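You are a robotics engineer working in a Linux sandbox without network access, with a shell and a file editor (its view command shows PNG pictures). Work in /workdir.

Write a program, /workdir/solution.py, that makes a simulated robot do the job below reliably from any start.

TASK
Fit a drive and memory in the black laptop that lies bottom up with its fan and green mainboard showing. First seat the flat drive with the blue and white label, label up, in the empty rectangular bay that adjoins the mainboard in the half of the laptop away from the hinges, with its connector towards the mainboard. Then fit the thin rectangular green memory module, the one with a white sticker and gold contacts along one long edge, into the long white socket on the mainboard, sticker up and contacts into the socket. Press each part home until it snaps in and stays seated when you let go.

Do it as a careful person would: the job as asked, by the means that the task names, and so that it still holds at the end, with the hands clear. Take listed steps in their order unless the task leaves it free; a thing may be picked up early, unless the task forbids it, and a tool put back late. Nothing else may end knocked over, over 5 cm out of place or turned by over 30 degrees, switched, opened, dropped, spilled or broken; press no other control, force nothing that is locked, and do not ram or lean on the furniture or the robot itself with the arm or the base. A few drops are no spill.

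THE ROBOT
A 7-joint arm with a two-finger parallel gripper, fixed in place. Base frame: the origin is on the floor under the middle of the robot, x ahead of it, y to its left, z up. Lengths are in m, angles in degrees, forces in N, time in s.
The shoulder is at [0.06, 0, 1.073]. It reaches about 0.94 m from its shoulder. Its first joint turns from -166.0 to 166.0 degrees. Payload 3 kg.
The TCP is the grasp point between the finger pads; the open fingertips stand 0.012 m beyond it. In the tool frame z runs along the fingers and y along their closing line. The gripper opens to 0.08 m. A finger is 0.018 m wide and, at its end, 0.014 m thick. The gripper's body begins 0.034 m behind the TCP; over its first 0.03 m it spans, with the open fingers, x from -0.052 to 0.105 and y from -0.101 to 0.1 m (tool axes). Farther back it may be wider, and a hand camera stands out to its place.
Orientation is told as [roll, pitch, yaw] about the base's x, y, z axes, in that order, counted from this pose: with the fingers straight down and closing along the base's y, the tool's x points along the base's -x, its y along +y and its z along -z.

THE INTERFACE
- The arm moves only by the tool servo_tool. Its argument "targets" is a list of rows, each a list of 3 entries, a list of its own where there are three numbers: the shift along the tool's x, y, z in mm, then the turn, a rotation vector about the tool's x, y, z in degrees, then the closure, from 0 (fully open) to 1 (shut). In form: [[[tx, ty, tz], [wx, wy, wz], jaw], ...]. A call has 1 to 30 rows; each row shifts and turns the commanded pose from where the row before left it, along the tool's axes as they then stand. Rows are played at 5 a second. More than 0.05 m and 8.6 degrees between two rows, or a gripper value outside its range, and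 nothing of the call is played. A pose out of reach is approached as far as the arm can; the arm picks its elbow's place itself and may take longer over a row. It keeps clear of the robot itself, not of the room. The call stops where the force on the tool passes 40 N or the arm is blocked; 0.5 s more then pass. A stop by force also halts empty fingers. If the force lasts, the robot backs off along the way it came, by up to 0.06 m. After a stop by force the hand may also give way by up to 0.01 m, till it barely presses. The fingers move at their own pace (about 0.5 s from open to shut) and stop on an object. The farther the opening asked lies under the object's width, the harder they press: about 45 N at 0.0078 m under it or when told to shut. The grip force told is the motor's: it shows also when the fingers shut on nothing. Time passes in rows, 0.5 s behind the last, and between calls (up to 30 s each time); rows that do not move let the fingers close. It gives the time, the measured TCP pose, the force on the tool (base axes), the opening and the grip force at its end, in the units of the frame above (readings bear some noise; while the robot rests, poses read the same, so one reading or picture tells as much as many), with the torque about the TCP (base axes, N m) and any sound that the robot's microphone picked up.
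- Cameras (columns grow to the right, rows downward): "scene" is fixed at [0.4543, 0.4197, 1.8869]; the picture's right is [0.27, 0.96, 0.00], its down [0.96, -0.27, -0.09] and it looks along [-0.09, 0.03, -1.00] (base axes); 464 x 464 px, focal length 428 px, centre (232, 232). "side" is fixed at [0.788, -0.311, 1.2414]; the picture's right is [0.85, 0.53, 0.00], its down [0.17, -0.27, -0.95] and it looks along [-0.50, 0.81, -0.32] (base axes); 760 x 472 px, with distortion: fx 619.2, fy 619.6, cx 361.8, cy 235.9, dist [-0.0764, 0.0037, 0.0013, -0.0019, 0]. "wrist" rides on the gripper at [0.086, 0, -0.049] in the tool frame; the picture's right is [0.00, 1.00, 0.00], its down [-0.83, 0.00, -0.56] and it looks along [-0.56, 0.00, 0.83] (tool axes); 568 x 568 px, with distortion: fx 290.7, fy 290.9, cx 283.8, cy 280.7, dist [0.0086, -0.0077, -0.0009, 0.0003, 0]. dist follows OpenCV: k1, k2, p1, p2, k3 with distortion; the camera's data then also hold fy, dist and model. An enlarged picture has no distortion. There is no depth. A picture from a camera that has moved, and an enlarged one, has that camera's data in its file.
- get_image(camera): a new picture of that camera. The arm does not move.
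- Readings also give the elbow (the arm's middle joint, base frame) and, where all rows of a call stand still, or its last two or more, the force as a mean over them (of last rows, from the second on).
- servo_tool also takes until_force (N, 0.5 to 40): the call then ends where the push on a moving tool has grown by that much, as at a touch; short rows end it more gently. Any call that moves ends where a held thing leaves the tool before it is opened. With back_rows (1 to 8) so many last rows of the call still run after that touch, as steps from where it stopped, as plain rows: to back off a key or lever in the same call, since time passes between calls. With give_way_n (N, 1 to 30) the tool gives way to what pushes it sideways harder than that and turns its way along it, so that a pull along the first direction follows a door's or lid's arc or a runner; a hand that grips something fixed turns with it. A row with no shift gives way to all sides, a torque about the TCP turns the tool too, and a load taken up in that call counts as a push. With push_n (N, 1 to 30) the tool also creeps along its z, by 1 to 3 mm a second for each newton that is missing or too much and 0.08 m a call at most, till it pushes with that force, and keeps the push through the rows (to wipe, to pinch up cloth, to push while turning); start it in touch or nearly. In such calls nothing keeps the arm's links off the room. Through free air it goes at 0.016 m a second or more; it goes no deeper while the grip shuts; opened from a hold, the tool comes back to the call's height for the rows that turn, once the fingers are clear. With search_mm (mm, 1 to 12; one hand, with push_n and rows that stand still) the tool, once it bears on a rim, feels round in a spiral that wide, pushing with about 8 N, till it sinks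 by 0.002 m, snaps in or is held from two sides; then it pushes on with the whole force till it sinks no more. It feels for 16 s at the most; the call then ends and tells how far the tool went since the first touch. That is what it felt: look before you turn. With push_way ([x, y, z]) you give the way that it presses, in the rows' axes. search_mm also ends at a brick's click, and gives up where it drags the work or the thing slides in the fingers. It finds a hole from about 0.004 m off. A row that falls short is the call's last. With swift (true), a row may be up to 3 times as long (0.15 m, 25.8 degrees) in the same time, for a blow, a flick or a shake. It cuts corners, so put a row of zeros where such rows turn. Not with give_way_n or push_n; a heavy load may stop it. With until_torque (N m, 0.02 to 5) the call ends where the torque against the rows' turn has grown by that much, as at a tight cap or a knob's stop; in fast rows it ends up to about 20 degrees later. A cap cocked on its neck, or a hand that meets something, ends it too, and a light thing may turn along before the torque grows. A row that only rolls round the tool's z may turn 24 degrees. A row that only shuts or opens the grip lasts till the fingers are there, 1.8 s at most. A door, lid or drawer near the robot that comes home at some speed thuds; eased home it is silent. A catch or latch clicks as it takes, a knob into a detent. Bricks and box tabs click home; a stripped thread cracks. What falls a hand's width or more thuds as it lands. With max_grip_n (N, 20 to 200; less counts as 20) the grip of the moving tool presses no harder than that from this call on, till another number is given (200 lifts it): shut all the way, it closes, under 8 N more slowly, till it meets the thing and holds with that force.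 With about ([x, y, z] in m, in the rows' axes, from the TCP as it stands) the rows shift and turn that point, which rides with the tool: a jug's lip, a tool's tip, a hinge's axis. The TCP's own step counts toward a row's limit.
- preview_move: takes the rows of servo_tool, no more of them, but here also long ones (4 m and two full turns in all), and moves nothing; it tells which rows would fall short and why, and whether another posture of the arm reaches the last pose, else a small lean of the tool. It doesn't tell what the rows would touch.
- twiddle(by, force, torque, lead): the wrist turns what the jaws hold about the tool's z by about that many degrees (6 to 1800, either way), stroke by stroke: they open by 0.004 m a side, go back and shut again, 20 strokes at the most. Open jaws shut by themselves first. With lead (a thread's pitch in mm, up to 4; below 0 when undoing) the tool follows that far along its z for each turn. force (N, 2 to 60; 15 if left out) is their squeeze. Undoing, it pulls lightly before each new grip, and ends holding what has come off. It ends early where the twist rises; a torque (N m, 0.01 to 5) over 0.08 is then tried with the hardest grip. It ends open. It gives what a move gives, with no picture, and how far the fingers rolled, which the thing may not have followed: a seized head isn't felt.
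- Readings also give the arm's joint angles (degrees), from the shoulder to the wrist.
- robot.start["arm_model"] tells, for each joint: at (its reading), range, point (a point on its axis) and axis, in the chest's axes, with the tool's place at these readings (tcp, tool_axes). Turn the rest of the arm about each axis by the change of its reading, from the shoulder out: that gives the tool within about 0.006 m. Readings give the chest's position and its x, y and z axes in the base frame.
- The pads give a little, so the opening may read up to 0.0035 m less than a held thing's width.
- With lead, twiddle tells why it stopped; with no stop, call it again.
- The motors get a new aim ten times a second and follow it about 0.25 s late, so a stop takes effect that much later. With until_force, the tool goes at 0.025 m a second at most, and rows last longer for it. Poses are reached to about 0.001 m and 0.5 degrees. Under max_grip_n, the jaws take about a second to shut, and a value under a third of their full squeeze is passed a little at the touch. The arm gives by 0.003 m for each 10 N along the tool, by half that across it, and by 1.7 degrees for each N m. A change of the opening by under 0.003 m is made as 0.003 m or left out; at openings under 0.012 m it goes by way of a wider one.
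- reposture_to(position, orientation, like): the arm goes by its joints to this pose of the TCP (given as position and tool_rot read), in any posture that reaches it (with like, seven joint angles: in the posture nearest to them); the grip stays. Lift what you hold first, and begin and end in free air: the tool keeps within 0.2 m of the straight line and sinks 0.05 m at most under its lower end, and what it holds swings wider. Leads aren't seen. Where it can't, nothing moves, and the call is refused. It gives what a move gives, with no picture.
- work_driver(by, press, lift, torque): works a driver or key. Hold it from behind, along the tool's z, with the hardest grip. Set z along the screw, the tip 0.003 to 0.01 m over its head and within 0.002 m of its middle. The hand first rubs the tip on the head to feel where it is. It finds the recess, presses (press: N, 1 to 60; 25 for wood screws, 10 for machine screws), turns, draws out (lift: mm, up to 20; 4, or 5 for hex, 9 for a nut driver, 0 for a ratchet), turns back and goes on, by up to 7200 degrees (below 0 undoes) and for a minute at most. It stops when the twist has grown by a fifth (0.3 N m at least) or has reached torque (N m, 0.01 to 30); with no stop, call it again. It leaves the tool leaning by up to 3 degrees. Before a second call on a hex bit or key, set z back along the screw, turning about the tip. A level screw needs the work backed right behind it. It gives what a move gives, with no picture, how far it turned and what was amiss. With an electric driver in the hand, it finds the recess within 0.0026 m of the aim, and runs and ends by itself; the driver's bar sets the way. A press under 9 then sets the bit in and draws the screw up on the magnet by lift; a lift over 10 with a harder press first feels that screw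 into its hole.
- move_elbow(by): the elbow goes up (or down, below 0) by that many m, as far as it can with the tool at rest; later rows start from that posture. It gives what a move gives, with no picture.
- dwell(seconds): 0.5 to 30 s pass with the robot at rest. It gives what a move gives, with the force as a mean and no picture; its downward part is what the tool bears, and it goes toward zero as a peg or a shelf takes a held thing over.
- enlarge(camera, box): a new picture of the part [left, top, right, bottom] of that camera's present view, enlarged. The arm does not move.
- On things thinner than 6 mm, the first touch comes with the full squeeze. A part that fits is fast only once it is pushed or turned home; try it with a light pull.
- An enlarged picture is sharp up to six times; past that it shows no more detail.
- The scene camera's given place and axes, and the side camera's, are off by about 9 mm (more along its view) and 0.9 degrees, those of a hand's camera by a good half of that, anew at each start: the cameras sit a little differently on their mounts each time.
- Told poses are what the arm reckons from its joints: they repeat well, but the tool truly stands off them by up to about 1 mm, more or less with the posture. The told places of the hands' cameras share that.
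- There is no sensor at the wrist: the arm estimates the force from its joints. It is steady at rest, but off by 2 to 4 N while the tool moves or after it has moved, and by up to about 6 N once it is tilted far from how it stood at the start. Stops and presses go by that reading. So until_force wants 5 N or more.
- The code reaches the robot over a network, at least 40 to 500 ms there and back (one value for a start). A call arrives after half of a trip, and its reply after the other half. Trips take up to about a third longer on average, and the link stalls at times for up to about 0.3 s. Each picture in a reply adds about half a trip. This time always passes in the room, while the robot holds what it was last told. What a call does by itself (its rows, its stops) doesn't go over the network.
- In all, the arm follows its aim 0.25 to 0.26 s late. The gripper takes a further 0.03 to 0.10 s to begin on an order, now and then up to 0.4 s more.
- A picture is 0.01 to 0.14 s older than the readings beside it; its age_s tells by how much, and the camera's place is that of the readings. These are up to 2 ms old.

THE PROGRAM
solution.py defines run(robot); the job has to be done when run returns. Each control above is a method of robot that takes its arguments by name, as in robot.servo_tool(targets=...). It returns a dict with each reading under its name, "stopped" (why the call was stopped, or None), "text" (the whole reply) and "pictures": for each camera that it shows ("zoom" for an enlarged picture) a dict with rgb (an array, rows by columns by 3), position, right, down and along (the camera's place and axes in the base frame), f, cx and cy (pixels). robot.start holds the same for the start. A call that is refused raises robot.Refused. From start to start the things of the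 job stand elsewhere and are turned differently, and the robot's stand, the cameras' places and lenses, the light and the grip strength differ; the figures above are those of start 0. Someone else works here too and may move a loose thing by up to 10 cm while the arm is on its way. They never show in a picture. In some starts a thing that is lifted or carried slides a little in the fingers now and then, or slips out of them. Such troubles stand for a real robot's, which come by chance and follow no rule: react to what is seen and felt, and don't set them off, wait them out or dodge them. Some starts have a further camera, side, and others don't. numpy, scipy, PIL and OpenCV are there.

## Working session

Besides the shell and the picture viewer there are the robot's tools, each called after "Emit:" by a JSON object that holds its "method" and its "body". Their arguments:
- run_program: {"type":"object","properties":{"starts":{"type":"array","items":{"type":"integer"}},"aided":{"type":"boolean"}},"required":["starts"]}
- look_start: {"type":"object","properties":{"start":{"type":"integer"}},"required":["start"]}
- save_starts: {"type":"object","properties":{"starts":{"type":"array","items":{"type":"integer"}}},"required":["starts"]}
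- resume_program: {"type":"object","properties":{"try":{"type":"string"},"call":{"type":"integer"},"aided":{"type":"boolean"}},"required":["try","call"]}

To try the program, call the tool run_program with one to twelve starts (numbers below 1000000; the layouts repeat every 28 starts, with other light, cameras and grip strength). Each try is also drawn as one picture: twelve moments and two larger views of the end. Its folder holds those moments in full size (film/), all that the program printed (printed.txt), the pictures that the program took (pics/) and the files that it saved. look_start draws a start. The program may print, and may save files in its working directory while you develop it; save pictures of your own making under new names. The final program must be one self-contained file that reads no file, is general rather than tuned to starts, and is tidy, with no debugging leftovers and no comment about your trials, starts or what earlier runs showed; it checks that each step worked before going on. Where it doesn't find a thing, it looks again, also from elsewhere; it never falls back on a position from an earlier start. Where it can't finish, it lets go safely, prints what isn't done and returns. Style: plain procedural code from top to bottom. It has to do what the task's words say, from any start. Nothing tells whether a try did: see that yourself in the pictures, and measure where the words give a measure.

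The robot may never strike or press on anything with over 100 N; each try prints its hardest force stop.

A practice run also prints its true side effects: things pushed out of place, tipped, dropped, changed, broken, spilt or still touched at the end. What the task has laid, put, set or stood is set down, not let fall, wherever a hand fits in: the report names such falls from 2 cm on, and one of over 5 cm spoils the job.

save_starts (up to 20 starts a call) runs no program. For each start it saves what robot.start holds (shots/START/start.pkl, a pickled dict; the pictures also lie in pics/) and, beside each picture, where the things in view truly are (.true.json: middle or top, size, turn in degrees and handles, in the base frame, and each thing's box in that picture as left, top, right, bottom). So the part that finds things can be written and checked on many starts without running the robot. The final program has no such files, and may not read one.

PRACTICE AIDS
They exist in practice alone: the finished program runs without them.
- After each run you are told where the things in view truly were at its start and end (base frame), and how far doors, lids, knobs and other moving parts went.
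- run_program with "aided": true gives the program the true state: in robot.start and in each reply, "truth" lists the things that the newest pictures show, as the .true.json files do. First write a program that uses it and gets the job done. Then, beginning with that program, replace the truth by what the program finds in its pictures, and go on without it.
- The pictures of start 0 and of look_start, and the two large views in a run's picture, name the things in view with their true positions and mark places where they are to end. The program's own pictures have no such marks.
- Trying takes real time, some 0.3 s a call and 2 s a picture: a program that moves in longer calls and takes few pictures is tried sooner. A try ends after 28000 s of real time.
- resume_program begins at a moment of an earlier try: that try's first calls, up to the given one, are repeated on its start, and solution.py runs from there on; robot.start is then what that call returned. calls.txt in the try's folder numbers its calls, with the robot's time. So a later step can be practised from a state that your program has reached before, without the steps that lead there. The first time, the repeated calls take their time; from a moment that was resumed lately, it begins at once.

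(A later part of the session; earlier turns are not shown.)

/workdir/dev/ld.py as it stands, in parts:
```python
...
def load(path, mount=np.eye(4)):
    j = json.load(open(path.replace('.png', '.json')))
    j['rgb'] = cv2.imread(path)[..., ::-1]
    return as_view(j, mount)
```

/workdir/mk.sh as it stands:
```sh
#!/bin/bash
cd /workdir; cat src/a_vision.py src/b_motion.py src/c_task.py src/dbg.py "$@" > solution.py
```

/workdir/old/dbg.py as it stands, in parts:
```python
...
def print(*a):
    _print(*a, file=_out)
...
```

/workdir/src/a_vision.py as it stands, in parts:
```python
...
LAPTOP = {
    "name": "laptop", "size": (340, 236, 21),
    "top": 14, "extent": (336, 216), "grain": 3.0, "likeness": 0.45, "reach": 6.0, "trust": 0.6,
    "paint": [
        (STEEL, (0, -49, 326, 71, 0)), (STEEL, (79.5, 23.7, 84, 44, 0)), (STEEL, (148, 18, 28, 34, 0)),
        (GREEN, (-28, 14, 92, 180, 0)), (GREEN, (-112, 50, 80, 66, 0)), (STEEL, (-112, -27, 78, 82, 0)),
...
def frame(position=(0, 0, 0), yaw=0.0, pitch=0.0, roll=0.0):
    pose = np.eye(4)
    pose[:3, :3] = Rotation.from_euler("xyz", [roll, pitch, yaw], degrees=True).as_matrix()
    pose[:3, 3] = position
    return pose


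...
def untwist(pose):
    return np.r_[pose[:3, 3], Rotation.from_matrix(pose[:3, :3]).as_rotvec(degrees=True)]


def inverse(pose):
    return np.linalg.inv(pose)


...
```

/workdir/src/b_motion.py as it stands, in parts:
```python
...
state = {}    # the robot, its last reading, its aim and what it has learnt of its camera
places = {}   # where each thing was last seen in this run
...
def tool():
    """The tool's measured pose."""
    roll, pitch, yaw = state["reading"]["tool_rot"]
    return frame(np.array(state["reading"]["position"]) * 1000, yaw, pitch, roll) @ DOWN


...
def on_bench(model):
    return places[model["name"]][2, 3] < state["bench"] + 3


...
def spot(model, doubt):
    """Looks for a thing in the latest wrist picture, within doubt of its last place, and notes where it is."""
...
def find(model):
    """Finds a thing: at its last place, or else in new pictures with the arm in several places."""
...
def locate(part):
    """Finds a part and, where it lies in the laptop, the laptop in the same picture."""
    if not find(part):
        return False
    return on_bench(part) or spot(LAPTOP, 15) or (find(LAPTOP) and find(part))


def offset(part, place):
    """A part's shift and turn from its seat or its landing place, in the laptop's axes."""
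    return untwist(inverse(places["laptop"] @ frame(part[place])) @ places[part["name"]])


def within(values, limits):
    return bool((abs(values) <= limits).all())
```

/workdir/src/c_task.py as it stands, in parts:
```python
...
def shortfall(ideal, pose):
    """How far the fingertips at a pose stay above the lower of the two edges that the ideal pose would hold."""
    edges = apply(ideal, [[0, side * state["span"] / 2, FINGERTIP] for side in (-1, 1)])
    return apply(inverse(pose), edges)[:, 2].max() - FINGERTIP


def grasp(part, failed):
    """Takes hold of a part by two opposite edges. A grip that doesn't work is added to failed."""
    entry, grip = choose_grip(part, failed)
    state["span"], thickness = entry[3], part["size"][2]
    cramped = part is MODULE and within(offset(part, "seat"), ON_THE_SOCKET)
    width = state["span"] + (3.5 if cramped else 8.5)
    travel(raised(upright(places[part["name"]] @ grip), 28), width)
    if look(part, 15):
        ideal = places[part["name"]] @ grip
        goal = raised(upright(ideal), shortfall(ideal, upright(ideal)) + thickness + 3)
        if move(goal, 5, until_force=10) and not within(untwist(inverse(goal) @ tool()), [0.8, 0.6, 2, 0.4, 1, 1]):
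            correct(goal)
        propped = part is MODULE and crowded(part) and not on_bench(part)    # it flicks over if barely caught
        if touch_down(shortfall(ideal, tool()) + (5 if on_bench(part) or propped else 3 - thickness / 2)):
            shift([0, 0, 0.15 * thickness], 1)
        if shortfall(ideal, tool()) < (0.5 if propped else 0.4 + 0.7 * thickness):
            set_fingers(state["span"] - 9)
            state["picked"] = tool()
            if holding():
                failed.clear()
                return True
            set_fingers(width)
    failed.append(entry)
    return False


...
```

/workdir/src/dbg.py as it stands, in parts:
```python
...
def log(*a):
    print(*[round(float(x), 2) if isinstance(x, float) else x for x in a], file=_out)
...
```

```bash
cd /workdir && cat > dev/postsnap.py <<'E'
import glob,re,pickle,sys,numpy as np
sys.path.insert(0,'old/v038'); import solution as S
np.set_printoptions(precision=2,suppress=True,linewidth=200)
rows={}
for f in sorted(sum((glob.glob(f'runs/{p}_*/log.txt') for p in sys.argv[1:]),[])):
    d=f[:-7]; snapped=False; L=open(f).read().split('\n'); mode=None
    for i,l in enumerate(L):
        if l.startswith('> fit'): snapped=False
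        if 'snap' in l: snapped=True
        if "'pop'" in l: snapped=False
        if l.startswith('> '): mode=l.split()[1]
        m=re.match(r'see (memory|drive) #(\d+)',l)
        if m and mode=='locate' and L[i+1].startswith('see laptop'):
            part=S.MODULE if m[1]=='memory' else S.DRIVE
            try:
                v,_,_,_,p=pickle.load(open(f'{d}view{m[2]}_{m[1][:3]}.pkl','rb')); lp=pickle.load(open(f'{d}view{m[2]}_lap.pkl','rb'))[4]
            except FileNotFoundError: continue
            if p is None or lp is None: continue
            seat=S.inverse(lp@S.frame(part['seat'])); e=S.untwist(seat@p); ray=(seat@v['pose']-seat@p)[:3,3]
            nxt=next((x.split()[1] for x in L[i:] if x.startswith('> ')),'')
            if abs(e[:2]).max()<4: rows.setdefault((m[1],snapped),[]).append((d,e,e[:3]-ray*e[2]/ray[2],nxt))
for k,r in rows.items():
    E=np.array([x[1] for x in r]); C=np.array([x[2] for x in r])
    print(k,len(r),'mean',E.mean(0),'sd',E.std(0),'\n   min',E.min(0),'max',E.max(0),'\n   along ray: mean',C.mean(0),'sd',C.std(0),'max',abs(C).max(0))
    low=E[:,2]<0
    if low.any(): print('   low ones',low.sum(),'rms before',np.sqrt((E[low,:2]**2).mean(0)),'after',np.sqrt((C[low,:2]**2).mean(0)))
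E
python3 dev/postsnap.py 021 022 023 027 036 039
```

```text
('drive', False) 45 mean [ 0.05 -0.09  0.08 -0.18 -0.02  0.01] sd [0.32 0.5  0.22 0.14 0.08 0.21] 
   min [-0.38 -1.2  -0.17 -0.52 -0.18 -0.41] max [0.89 1.18 1.18 0.14 0.22 0.64] 
   along ray: mean [ 0.05 -0.07  0.  ] sd [0.33 0.49 0.  ] max [0.87 1.2  0.  ]
   low ones 16 rms before [0.36 0.48] after [0.37 0.48]
('drive', True) 82 mean [ 0.1   0.    0.12 -0.15 -0.02 -0.02] sd [0.08 0.03 0.14 0.14 0.09 0.21] 
   min [-0.12 -0.09 -0.1  -0.58 -0.16 -0.45] max [0.28 0.1  0.62 0.04 0.2  0.63] 
   along ray: mean [ 0.12 -0.    0.  ] sd [0.1  0.04 0.  ] max [0.34 0.1  0.  ]
   low ones 17 rms before [0.18 0.02] after [0.17 0.02]
('memory', False) 77 mean [ 0.08 -0.13  1.22  0.51 -0.35 -0.09] sd [0.25 0.31 0.6  1.2  0.7  0.29] 
   min [-0.56 -2.21 -0.71 -1.44 -1.75 -1.54] max [0.79 0.26 2.1  2.81 1.14 0.5 ] 
   along ray: mean [-0.07 -0.12  0.  ] sd [0.37 0.62 0.  ] max [0.93 3.   0.  ]
   low ones 5 rms before [0.75 0.18] after [0.51 0.16]
('memory', True) 65 mean [ 0.2  -0.05 -0.41  0.81 -0.37 -0.04] sd [0.27 0.07 0.51 1.14 0.48 0.2 ] 
   min [-0.59 -0.2  -1.73 -1.54 -1.71 -0.43] max [0.83 0.19 0.62 3.32 0.42 0.43] 
   along ray: mean [ 0.06 -0.07  0.  ] sd [0.08 0.03 0.  ] max [0.18 0.14 0.  ]
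   low ones 49 rms before [0.38 0.09] after [0.11 0.08]
```

```bash
cd /workdir && python3 - <<'E'
import glob,re
for f in sorted(glob.glob('runs/0[23]*/log.txt')):
    L=open(f).read().split('\n')
    for i,l in enumerate(L):
        if l.startswith('grip') and 'lean 7' in l:
            seq=[x.split()[1]+('!' if 'FALSE' in x else '') for x in L[i:] if x[:2] in('> ','< ')][:4]
            print(f[5:18],l[:72],seq)
E
```

```text
020_start20/l grip (0, 0, 180, 70) yaw 180 lean 7 wt 15 -160 stretch 551 687 bench 800 ['carry', 'carry!', 'let_go', 'locate']
020_start20/l grip (0, 0, 180, 70) yaw -0 lean 7 wt 23 20 stretch 686 687 bench 800.2 ['carry', 'carry!', 'let_go', 'locate']
020_start6/lo grip (14, 0, 0, 30) yaw -0 lean 7 wt -144 120 stretch 426 683 bench 800. ['carry', 'let_go', 'locate', 'press']
021_start25/l grip (0, 0, 180, 70) yaw 180 lean 7 wt 11 135 stretch 577 683 bench 800. ['carry', 'glide', 'let_go', 'locate']
022_start1/lo grip (0, 0, 0, 30) yaw -0 lean 7 wt -147 122 stretch 379 687 bench 800.2 ['carry', 'let_go', 'locate', 'press']
022_start17/l grip (0, 0, 180, 70) yaw 180 lean 7 wt 12 113 stretch 509 689 bench 799. ['carry', 'carry!', 'let_go', 'locate']
022_start17/l grip (0, 0, 180, 70) yaw 180 lean 7 wt 17 113 stretch 512 689 bench 799. ['carry', 'let_go', 'locate', 'straighten']
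022_start17/l grip (0, 0, 180, 70) yaw 180 lean 7 wt 113 113 stretch 688 688 bench 799 ['let_go', 'locate', 'straighten', 'grasp']
022_start17/l grip (0, 0, 180, 70) yaw 180 lean 7 wt 113 113 stretch 688 688 bench 799 ['let_go', 'locate', 'straighten', 'grasp']
022_start17/l grip (0, 0, 180, 70) yaw 180 lean 7 wt 113 113 stretch 688 688 bench 799 ['let_go', 'locate', 'straighten', 'grasp']
022_start17/l grip (0, 0, 180, 70) yaw 180 lean 7 wt 113 113 stretch 687 688 bench 799 ['let_go', 'locate', 'grasp', 'carry']
022_start17/l grip (0, 0, 180, 70) yaw 180 lean 7 wt 113 113 stretch 687 689 bench 799 ['carry', 'let_go', 'locate', 'straighten']
022_start17/l grip (0, 0, 180, 70) yaw 180 lean 7 wt 113 113 stretch 689 689 bench 799 ['let_go', 'locate', 'straighten', 'grasp']
022_start17/l grip (0, 0, 180, 70) yaw 180 lean 7 wt 113 113 stretch 689 689 bench 799 ['let_go', 'locate', 'straighten', 'grasp']
022_start17/l grip (0, 0, 180, 70) yaw 180 lean 7 wt 113 113 stretch 689 689 bench 799 ['let_go', 'locate', 'straighten', 'grasp']
022_start17/l grip (0, 0, 180, 70) yaw 180 lean 7 wt 113 113 stretch 689 689 bench 799 ['let_go', 'locate', 'grasp', 'carry']
022_start17/l grip (0, 0, 180, 70) yaw 180 lean 7 wt 113 113 stretch 689 689 bench 799 ['carry', 'let_go', 'locate', 'straighten']
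022_start17/l grip (0, 0, 180, 70) yaw 180 lean 7 wt 113 113 stretch 689 689 bench 799 ['let_go', 'locate', 'straighten', 'grasp']
022_start17/l grip (0, 0, 180, 70) yaw 180 lean 7 wt 113 113 stretch 689 689 bench 799 ['let_go', 'locate', 'straighten', 'grasp']
022_start17/l grip (0, 0, 180, 70) yaw 180 lean 7 wt 113 113 stretch 689 689 bench 799 ['let_go', 'locate', 'straighten', 'grasp']
022_start17/l grip (0, 0, 180, 70) yaw 180 lean 7 wt 113 113 stretch 689 689 bench 799 ['let_go', 'locate', 'grasp', 'carry']
022_start17/l grip (0, 0, 180, 70) yaw 180 lean 7 wt 113 113 stretch 688 689 bench 799 ['carry', 'let_go', 'locate', 'straighten']
022_start17/l grip (0, 0, 180, 70) yaw 180 lean 7 wt 113 113 stretch 690 689 bench 799 ['let_go', 'locate', 'straighten', 'grasp']
022_start17/l grip (0, 0, 180, 70) yaw 180 lean 7 wt 113 113 stretch 690 689 bench 799 ['let_go', 'locate', 'straighten', 'grasp']
022_start17/l grip (0, 0, 180, 70) yaw 180 lean 7 wt 113 113 stretch 690 689 bench 799 ['let_go', 'locate', 'straighten', 'grasp']
022_start17/l grip (0, 0, 180, 70) yaw 180 lean 7 wt 113 113 stretch 690 689 bench 799 ['let_go', 'locate', 'grasp', 'carry']
022_start17/l grip (0, 0, 180, 70) yaw 180 lean 7 wt 112 113 stretch 689 689 bench 799 ['carry', 'let_go', 'locate', 'straighten']
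022_start17/l grip (0, 0, 180, 70) yaw 180 lean 7 wt 113 113 stretch 688 688 bench 799 ['let_go', 'locate', 'straighten', 'grasp']
022_start17/l grip (0, 0, 180, 70) yaw 180 lean 7 wt 113 113 stretch 688 689 bench 799 ['let_go', 'fit!']
022_start19/l grip (0, 0, 0, 30) yaw -0 lean 7 wt -140 130 stretch 423 690 bench 799.8 ['carry', 'let_go', 'locate', 'nudge']
022_start2/lo grip (0, 0, 180, 70) yaw 180 lean 7 wt 19 140 stretch 526 679 bench 800. ['carry', 'glide', 'let_go', 'locate']
023_start17/l grip (0, 0, 180, 70) yaw 180 lean 7 wt 12 113 stretch 509 689 bench 799. ['carry', 'glide', 'let_go', 'locate']
023_start2/lo grip (0, 0, 180, 70) yaw 180 lean 7 wt 19 140 stretch 526 679 bench 800. ['carry', 'carry!', 'let_go', 'locate']
023_start2/lo grip (0, 0, 180, 70) yaw 180 lean 7 wt 24 140 stretch 529 679 bench 800. ['carry', 'glide', 'let_go', 'locate']
023_start21/l grip (0, -16.5, 90, 67.6) yaw 90 lean 7 wt -51 -101 stretch 285 684 benc ['grasp!', 'locate', 'grasp', 'grasp!']
023_start21/l grip (0, -12, 90, 67.6) yaw 90 lean 7 wt -52 -101 stretch 290 686 bench  ['grasp!', 'locate', 'grasp', 'carry']
023_start21/l grip (0, 0, 90, 67.6) yaw 90 lean 7 wt -50 -100 stretch 303 693 bench 79 ['carry', 'carry!', 'let_go', 'locate']
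023_start21/l grip (0, 0, 90, 67.6) yaw 90 lean 7 wt -77 -100 stretch 511 693 bench 79 ['carry', 'let_go', 'locate', 'press']
027_start113/ grip (0, 0, 0, 30) yaw -0 lean 7 wt -146 122 stretch 377 685 bench 799.6 ['carry', 'carry!', 'let_go', 'locate']
027_start113/ grip (0, 0, 0, 30) yaw -0 lean 7 wt -96 122 stretch 459 685 bench 799.6 ['carry', 'carry!', 'let_go', 'locate']
027_start113/ grip (0, 0, 0, 30) yaw -0 lean 7 wt -74 122 stretch 491 685 bench 799.6 ['carry', 'carry!', 'let_go', 'locate']
027_start113/ grip (0, 0, 0, 30) yaw -0 lean 7 wt -35 122 stretch 463 685 bench 799.6 ['carry', 'carry!', 'let_go', 'locate']
027_start113/ grip (0, 0, 0, 30) yaw -0 lean 7 wt -36 122 stretch 465 685 bench 799.6 ['carry', 'let_go', 'locate', 'press']
027_start114/ grip (0, 0, 180, 70) yaw 180 lean 7 wt 19 140 stretch 525 678 bench 800. ['carry', 'glide', 'let_go', 'locate']
027_start118/ grip (0, 0, 0, 30) yaw -0 lean 7 wt -145 120 stretch 428 695 bench 799.7 ['carry', 'let_go', 'locate', 'press']
030_start16/l grip (0, 0, 0, 30) yaw -0 lean 7 wt 92 61 stretch 438 586 bench 800.2 ['grasp!', 'locate', 'grasp', 'locate']
030_start27/l grip (32, 0, 180, 70) yaw 180 lean 7 wt 120 132 stretch 623 687 bench 80 ['grasp!', 'locate', 'grasp', 'grasp!']
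034_start19/l grip (0, 0, 0, 30) yaw -0 lean 7 wt -140 130 stretch 423 690 bench 799.8 ['locate', 'grasp', 'locate', 'grasp']
034_start19/l grip (0, -16.5, 90, 67.6) yaw 90 lean 7 wt -56 -141 stretch 509 715 benc ['locate', 'grasp', 'locate', 'grasp']
034_start19/l grip (0, 0, 0, 30) yaw 180 lean 7 wt 8 -50 stretch 531 689 bench 799.8 ['locate', 'grasp', 'locate', 'grasp']
034_start19/l grip (0, -16.5, 90, 67.6) yaw 90 lean 7 wt -54 -141 stretch 510 714 benc ['locate', 'grasp', 'locate', 'grasp']
034_start19/l grip (0, -16.5, 90, 67.6) yaw 90 lean 7 wt -58 -141 stretch 514 714 benc ['locate', 'grasp', 'grasp!', 'locate']
034_start19/l grip (0, 0, 0, 30) yaw 180 lean 7 wt 13 -51 stretch 566 687 bench 799.8 ['grasp!', 'locate', 'grasp', 'grasp!']
034_start19/l grip (14, 0, 0, 30) yaw 180 lean 7 wt 14 -51 stretch 560 673 bench 799.8 ['grasp!', 'locate', 'grasp', 'locate']
034_start19/l grip (0, -16.5, 90, 67.6) yaw 90 lean 7 wt -63 -142 stretch 506 712 benc ['carry', 'let_go', 'fit', 'locate']
034_start6/lo grip (0, 0, 180, 70) yaw 180 lean 7 wt -30 -64 stretch 544 645 bench 800 ['locate', 'grasp', 'locate', 'grasp']
034_start6/lo grip (0, 0, 180, 70) yaw 180 lean 7 wt -40 -64 stretch 496 595 bench 800 ['locate', 'grasp', 'carry', 'let_go']
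034_start6/lo grip (14, 0, 0, 30) yaw -0 lean 7 wt -144 120 stretch 426 683 bench 800. ['locate', 'grasp', 'grasp!', 'locate']
034_start6/lo grip (0, 0, 0, 30) yaw -0 lean 7 wt -129 121 stretch 490 696 bench 800.3 ['grasp!', 'locate', 'grasp', 'locate']
034_start6/lo grip (0, 0, 90, 67.6) yaw -90 lean 7 wt 141 31 stretch 513 715 bench 800 ['locate', 'grasp', 'grasp!', 'locate']
034_start6/lo grip (0, 0, 0, 30) yaw 180 lean 7 wt -11 -59 stretch 432 694 bench 800.3 ['grasp!', 'locate', 'grasp', 'grasp!']
034_start6/lo grip (14, 0, 0, 30) yaw 180 lean 7 wt -11 -60 stretch 422 682 bench 800. ['grasp!', 'locate', 'shove', 'locate']
034_start6/lo grip (0, 0, 0, 30) yaw 180 lean 7 wt 1 -59 stretch 460 696 bench 800.3 ['locate', 'grasp', 'locate', 'grasp']
034_start6/lo grip (0, 0, 90, 67.6) yaw -90 lean 7 wt 128 31 stretch 520 714 bench 800 ['locate', 'grasp', 'grasp!', 'locate']
034_start6/lo grip (0, 0, 90, 67.6) yaw -90 lean 7 wt 115 31 stretch 528 714 bench 800 ['grasp!', 'locate', 'grasp', 'locate']
034_start6/lo grip (0, -12, 90, 67.6) yaw -90 lean 7 wt 115 30 stretch 517 717 bench 8 ['locate', 'grasp', 'locate', 'locate!']
034_start6/lo grip (0, 0, 90, 67.6) yaw -90 lean 7 wt 114 31 stretch 526 714 bench 800 ['locate', 'locate!']
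036_start129/ grip (0, 0, 180, 70) yaw 180 lean 7 wt 13 114 stretch 509 689 bench 801. ['carry', 'glide', 'let_go', 'locate']
039_start137/ grip (0, 0, 180, 70) yaw 180 lean 7 wt 12 136 stretch 579 685 bench 799. ['carry', 'glide', 'let_go', 'locate']
039_start141/ grip (0, 0, 0, 30) yaw -0 lean 7 wt -146 122 stretch 379 687 bench 799.9 ['grasp!', 'locate', 'grasp', 'grasp!']
039_start141/ grip (14, 0, 0, 30) yaw -0 lean 7 wt -145 122 stretch 377 673 bench 799. ['grasp!', 'locate', 'grasp', 'carry']
```

```bash
cd /workdir && python3 - <<'E'
import glob
def sub(old,new):
    hits=[f for f in ('src/a_vision.py','src/b_motion.py','src/c_task.py') if old in open(f).read()]
    assert len(hits)==1,hits
    s=open(hits[0]).read(); assert s.count(old)==1
    open(hits[0],'w').write(s.replace(old,new))
sub('''        if shortfall(ideal, tool()) < (0.5 if propped else 0.4 + 0.7 * thickness):
''','''        corner = 9 * abs(grip[2, 0])    # leaning fingers reach this much deeper with their lower corners
        if shortfall(ideal, tool()) < (0.5 if propped else 0.4 + 0.7 * thickness + corner):
''')
sub('''    if not find(part):
        return False
    return on_bench(part) or spot(LAPTOP, 15) or (find(LAPTOP) and find(part))
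''','''    if not (find(part) and (on_bench(part) or spot(LAPTOP, 15) or (find(LAPTOP) and find(part)))):
        return False
    error = offset(part, "seat")
    if error[2] < 0 and within(error[:3], 4):    # nothing lies deeper than its seat, so it is nearer than it looks
        ray = (state["view"]["pose"] - places[part["name"]])[:3, 3]
        places[part["name"]] = frame(-error[2] * ray / ray[2]) @ places[part["name"]]
    return True
''')
E
./mk.sh && python3 -m py_compile solution.py
```

```text
(no output)
```

Emit:
{"method": "run_program", "body": {"starts": [141,137,132,135], "aided": true}}

```text
start 141: the program ran to its end; ended at 190 s after 96 calls; force stops 0; side effects: none; picture: runs/040_start141/film.png
truly, at the start (base frame, m): opened laptop middle [0.57, 0.585, 0.814], turned -148.0 degrees; 480 GB drive middle [0.148, 0.601, 0.803], turned -45.0 degrees; 8 GB memory module middle [0.318, 0.389, 0.801], turned -45.0 degrees
truly, at the end (base frame, m): opened laptop middle [0.57, 0.586, 0.814], turned -148.0 degrees; 480 GB drive middle [0.517, 0.529, 0.815], turned -148.0 degrees; black aerial lead middle [0.486, 0.534, 0.811]; grey aerial lead middle [0.487, 0.528, 0.811]; laptop lid middle [0.574, 0.578, 0.803], turned to -0.0 degrees (shut 0.0, open 135.0); 8 GB memory module middle [0.626, 0.563, 0.816], turned -149.0 degrees; cooling fan middle [0.647, 0.672, 0.814], turned to 0.0 degrees (shut 0.0, open 360.0); clock battery plug middle [0.715, 0.586, 0.816], turned -148.0 degrees; clock battery lead middle [0.719, 0.603, 0.818]; clock battery middle [0.737, 0.628, 0.819], turned -148.0 degrees; wireless card middle [0.643, 0.363, 0.801], turned -33.0 degrees; small screw middle [0.394, 0.771, 0.802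], turned 85.0 degrees; power jack board middle [0.474, 0.81, 0.803], turned -113.0 degrees; usb board middle [0.338, 0.728, 0.803], turned 174.0 degrees; wide mainboard plug middle [0.78, 0.717, 0.801], turned -29.0 degrees; brown cloth-wrapped lead middle [0.836, 0.674, 0.802]
truly, parts that move: laptop lid turns from 0 (shut) to 135 (open) degrees: -0 at the start, -0 to -0 on the way, -0 at the end; cooling fan turns from 0 (shut) to 360 (open) degrees: -0 at the start, -0 to -0 on the way, 0 at the end; middle top drawer slides from 0 (shut) to 340 (open) mm: 0 at the start, 0 to 0 on the way, 0 at the end; right top drawer slides from 0 (shut) to 340 (open) mm: 0 at the start, 0 to 0 on the way, 0 at the end
Done: the drive and the memory module have snapped in and stay seated.

start 137: the program ran to its end; ended at 212 s after 102 calls; force stops 0; side effects: none; picture: runs/040_start137/film.png
truly, at the start (base frame, m): opened laptop middle [0.542, 0.531, 0.814], turned 50.0 degrees; clock battery middle [0.397, 0.439, 0.819], turned 50.0 degrees; clock battery lead middle [0.406, 0.468, 0.818]; 8 GB memory module middle [0.354, 0.424, 0.801], turned -45.0 degrees; cooling fan middle [0.496, 0.424, 0.814], turned to -0.0 degrees (shut 0.0, open 360.0); laptop lid middle [0.536, 0.537, 0.803], turned to -0.0 degrees (shut 0.0, open 135.0); 480 GB drive middle [0.184, 0.636, 0.803], turned -45.0 degrees; black aerial lead middle [0.606, 0.607, 0.811]; grey aerial lead middle [0.604, 0.612, 0.811]
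truly, at the end (base frame, m): opened laptop middle [0.542, 0.531, 0.814], turned 50.0 degrees; 480 GB drive middle [0.575, 0.601, 0.815], turned 50.0 degrees; grey aerial lead middle [0.605, 0.613, 0.811]; black aerial lead middle [0.608, 0.609, 0.811]; laptop lid middle [0.536, 0.537, 0.803], turned to -0.0 degrees (shut 0.0, open 135.0); 8 GB memory module middle [0.482, 0.535, 0.816], turned 50.0 degrees; cooling fan middle [0.496, 0.425, 0.814], turned to 0.0 degrees (shut 0.0, open 360.0); clock battery middle [0.397, 0.439, 0.819], turned 50.0 degrees; wireless card middle [0.679, 0.399, 0.801], turned -33.0 degrees; small screw middle [0.429, 0.806, 0.802], turned 85.0 degrees; usb board middle [0.373, 0.763, 0.803], turned 174.0 degrees; power jack board middle [0.509, 0.845, 0.803], turned -113.0 degrees; wide mainboard plug middle [0.816, 0.753, 0.801], turned -29.0 degrees; brown cloth-wrapped lead middle [0.871, 0.709, 0.802]; red tester screwdriver middle [0.84, 0.433, 0.811], turned -78.0 degrees; black power lead middle [0.862, 0.741, 0.802]
truly, parts that move: cooling fan turns from 0 (shut) to 360 (open) degrees: -0 at the start, -0 to -0 on the way, 0 at the end; laptop lid turns from 0 (shut) to 135 (open) degrees: -0 at the start, -0 to -0 on the way, -0 at the end; middle top drawer slides from 0 (shut) to 340 (open) mm: 0 at the start, 0 to 0 on the way, 0 at the end; right top drawer slides from 0 (shut) to 340 (open) mm: 0 at the start, 0 to 0 on the way, 0 at the end
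Done: the drive and the memory module have snapped in and stay seated.

start 132: the program ran to its end; ended at 194 s after 98 calls; force stops 0; side effects: none; picture: runs/040_start132/film.png
truly, at the start (base frame, m): opened laptop middle [0.603, 0.548, 0.814], turned 116.0 degrees; 8 GB memory module middle [0.389, 0.389, 0.801], turned -45.0 degrees; 480 GB drive middle [0.219, 0.601, 0.803], turned -45.0 degrees
truly, at the end (base frame, m): opened laptop middle [0.603, 0.548, 0.814], turned 116.0 degrees; 480 GB drive middle [0.553, 0.606, 0.815], turned 116.0 degrees; grey aerial lead middle [0.554, 0.637, 0.811]; black aerial lead middle [0.56, 0.637, 0.811]; laptop lid middle [0.595, 0.545, 0.803], turned to -0.0 degrees (shut 0.0, open 135.0); 8 GB memory module middle [0.575, 0.495, 0.816], turned 116.0 degrees; cooling fan middle [0.681, 0.462, 0.814], turned to -0.0 degrees (shut 0.0, open 360.0); small screw middle [0.464, 0.771, 0.802], turned 85.0 degrees; usb board middle [0.408, 0.728, 0.803], turned 174.0 degrees; power jack board middle [0.544, 0.81, 0.803], turned -113.0 degrees; clock battery middle [0.627, 0.378, 0.819], turned 116.0 degrees; small screw middle [0.444, 0.828, 0.802], turned 155.0 degrees; small screw middle [0.443, 0.854, 0.802], turned 125.0 degrees; small screw middle [0.398, 0.841, 0.802], turned 15.0 degrees; wireless card middle [0.714, 0.364, 0.801], turned -33.0 degrees; small screw middle [0.399, 0.859, 0.802], turned 95.0 degrees
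truly, parts that move: laptop lid turns from 0 (shut) to 135 (open) degrees: -0 at the start, -0 to -0 on the way, -0 at the end; cooling fan turns from 0 (shut) to 360 (open) degrees: -0 at the start, -0 to -0 on the way, -0 at the end; middle top drawer slides from 0 (shut) to 340 (open) mm: 0 at the start, 0 to 0 on the way, 0 at the end; right top drawer slides from 0 (shut) to 340 (open) mm: 0 at the start, 0 to 0 on the way, 0 at the end
Done: the drive and the memory module have snapped in and stay seated.

start 135: the program ran to its end; ended at 177 s after 92 calls; force stops 0; side effects: none; picture: runs/040_start135/film.png
truly, at the start (base frame, m): opened laptop middle [0.494, 0.473, 0.814], turned -41.0 degrees; 8 GB memory module middle [0.318, 0.318, 0.801], turned -45.0 degrees; wireless card middle [0.643, 0.293, 0.801], turned -33.0 degrees; black aerial lead middle [0.568, 0.408, 0.811]; grey aerial lead middle [0.574, 0.41, 0.811]; laptop lid middle [0.5, 0.48, 0.803], turned to -0.0 degrees (shut 0.0, open 135.0); cooling fan middle [0.389, 0.522, 0.814], turned to -0.0 degrees (shut 0.0, open 360.0)
truly, at the end (base frame, m): opened laptop middle [0.494, 0.473, 0.814], turned -41.0 degrees; 480 GB drive middle [0.563, 0.439, 0.815], turned -41.0 degrees; grey aerial lead middle [0.574, 0.41, 0.811]; black aerial lead middle [0.568, 0.408, 0.811]; laptop lid middle [0.5, 0.48, 0.803], turned to -0.0 degrees (shut 0.0, open 135.0); 8 GB memory module middle [0.499, 0.534, 0.816], turned -41.0 degrees; wireless card middle [0.643, 0.293, 0.801], turned -33.0 degrees; clock battery plug middle [0.451, 0.612, 0.816], turned -41.0 degrees; cooling fan middle [0.389, 0.522, 0.814], turned to -0.0 degrees (shut 0.0, open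 360.0); clock battery lead middle [0.435, 0.612, 0.818]; clock battery middle [0.406, 0.621, 0.819], turned -41.0 degrees; wide mainboard plug middle [0.78, 0.647, 0.801], turned -29.0 degrees; red tester screwdriver middle [0.805, 0.327, 0.811], turned -78.0 degrees; brown cloth-wrapped lead middle [0.835, 0.603, 0.802]; small jack board plug middle [0.867, 0.558, 0.801], turned -45.0 degrees; black power lead middle [0.827, 0.635, 0.802]
truly, parts that move: laptop lid turns from 0 (shut) to 135 (open) degrees: -0 at the start, -0 to -0 on the way, -0 at the end; cooling fan turns from 0 (shut) to 360 (open) degrees: -0 at the start, -0 to -0 on the way, -0 at the end; middle top drawer slides from 0 (shut) to 340 (open) mm: 0 at the start, 0 to 0 on the way, 0 at the end; right top drawer slides from 0 (shut) to 340 (open) mm: 0 at the start, 0 to 0 on the way, 0 at the end
Done: the drive and the memory module have snapped in and stay seated.
```

```bash
cd /workdir && for s in 141 137 132 135; do echo "$s: $(grep -E '^[<>] ' runs/040_start$s/log.txt | awk '{printf "%s%s ", $2, ($1=="<"?"!":"")}' | sed 's/locate //g') | $(grep -c snap runs/040_start$s/log.txt) snaps"; done; cat src/a_vision.py src/b_motion.py src/c_task.py > solution.py && python3 -m py_compile solution.py && diff old/v038/solution.py solution.py
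```

```text
141: calibrate fit grasp carry glide let_go press fit grasp carry let_go press  | 2 snaps
137: calibrate fit grasp carry carry! let_go grasp carry glide let_go press fit grasp carry glide let_go press  | 2 snaps
132: calibrate fit grasp carry glide let_go press fit grasp carry glide let_go press  | 2 snaps
135: calibrate fit grasp carry glide let_go press fit grasp carry let_go press  | 2 snaps
614c614
<     if not find(part):
---
>     if not (find(part) and (on_bench(part) or spot(LAPTOP, 15) or (find(LAPTOP) and find(part)))):
616c616,620
<     return on_bench(part) or spot(LAPTOP, 15) or (find(LAPTOP) and find(part))
---
>     error = offset(part, "seat")
>     if error[2] < 0 and within(error[:3], 4):    # nothing lies deeper than its seat, so it is nearer than it looks
>         ray = (state["view"]["pose"] - places[part["name"]])[:3, 3]
>         places[part["name"]] = frame(-error[2] * ray / ray[2]) @ places[part["name"]]
>     return True
703c707,708
<         if shortfall(ideal, tool()) < (0.5 if propped else 0.4 + 0.7 * thickness):
---
>         corner = 9 * abs(grip[2, 0])    # leaning fingers reach this much deeper with their lower corners
>         if shortfall(ideal, tool()) < (0.5 if propped else 0.4 + 0.7 * thickness + corner):
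```

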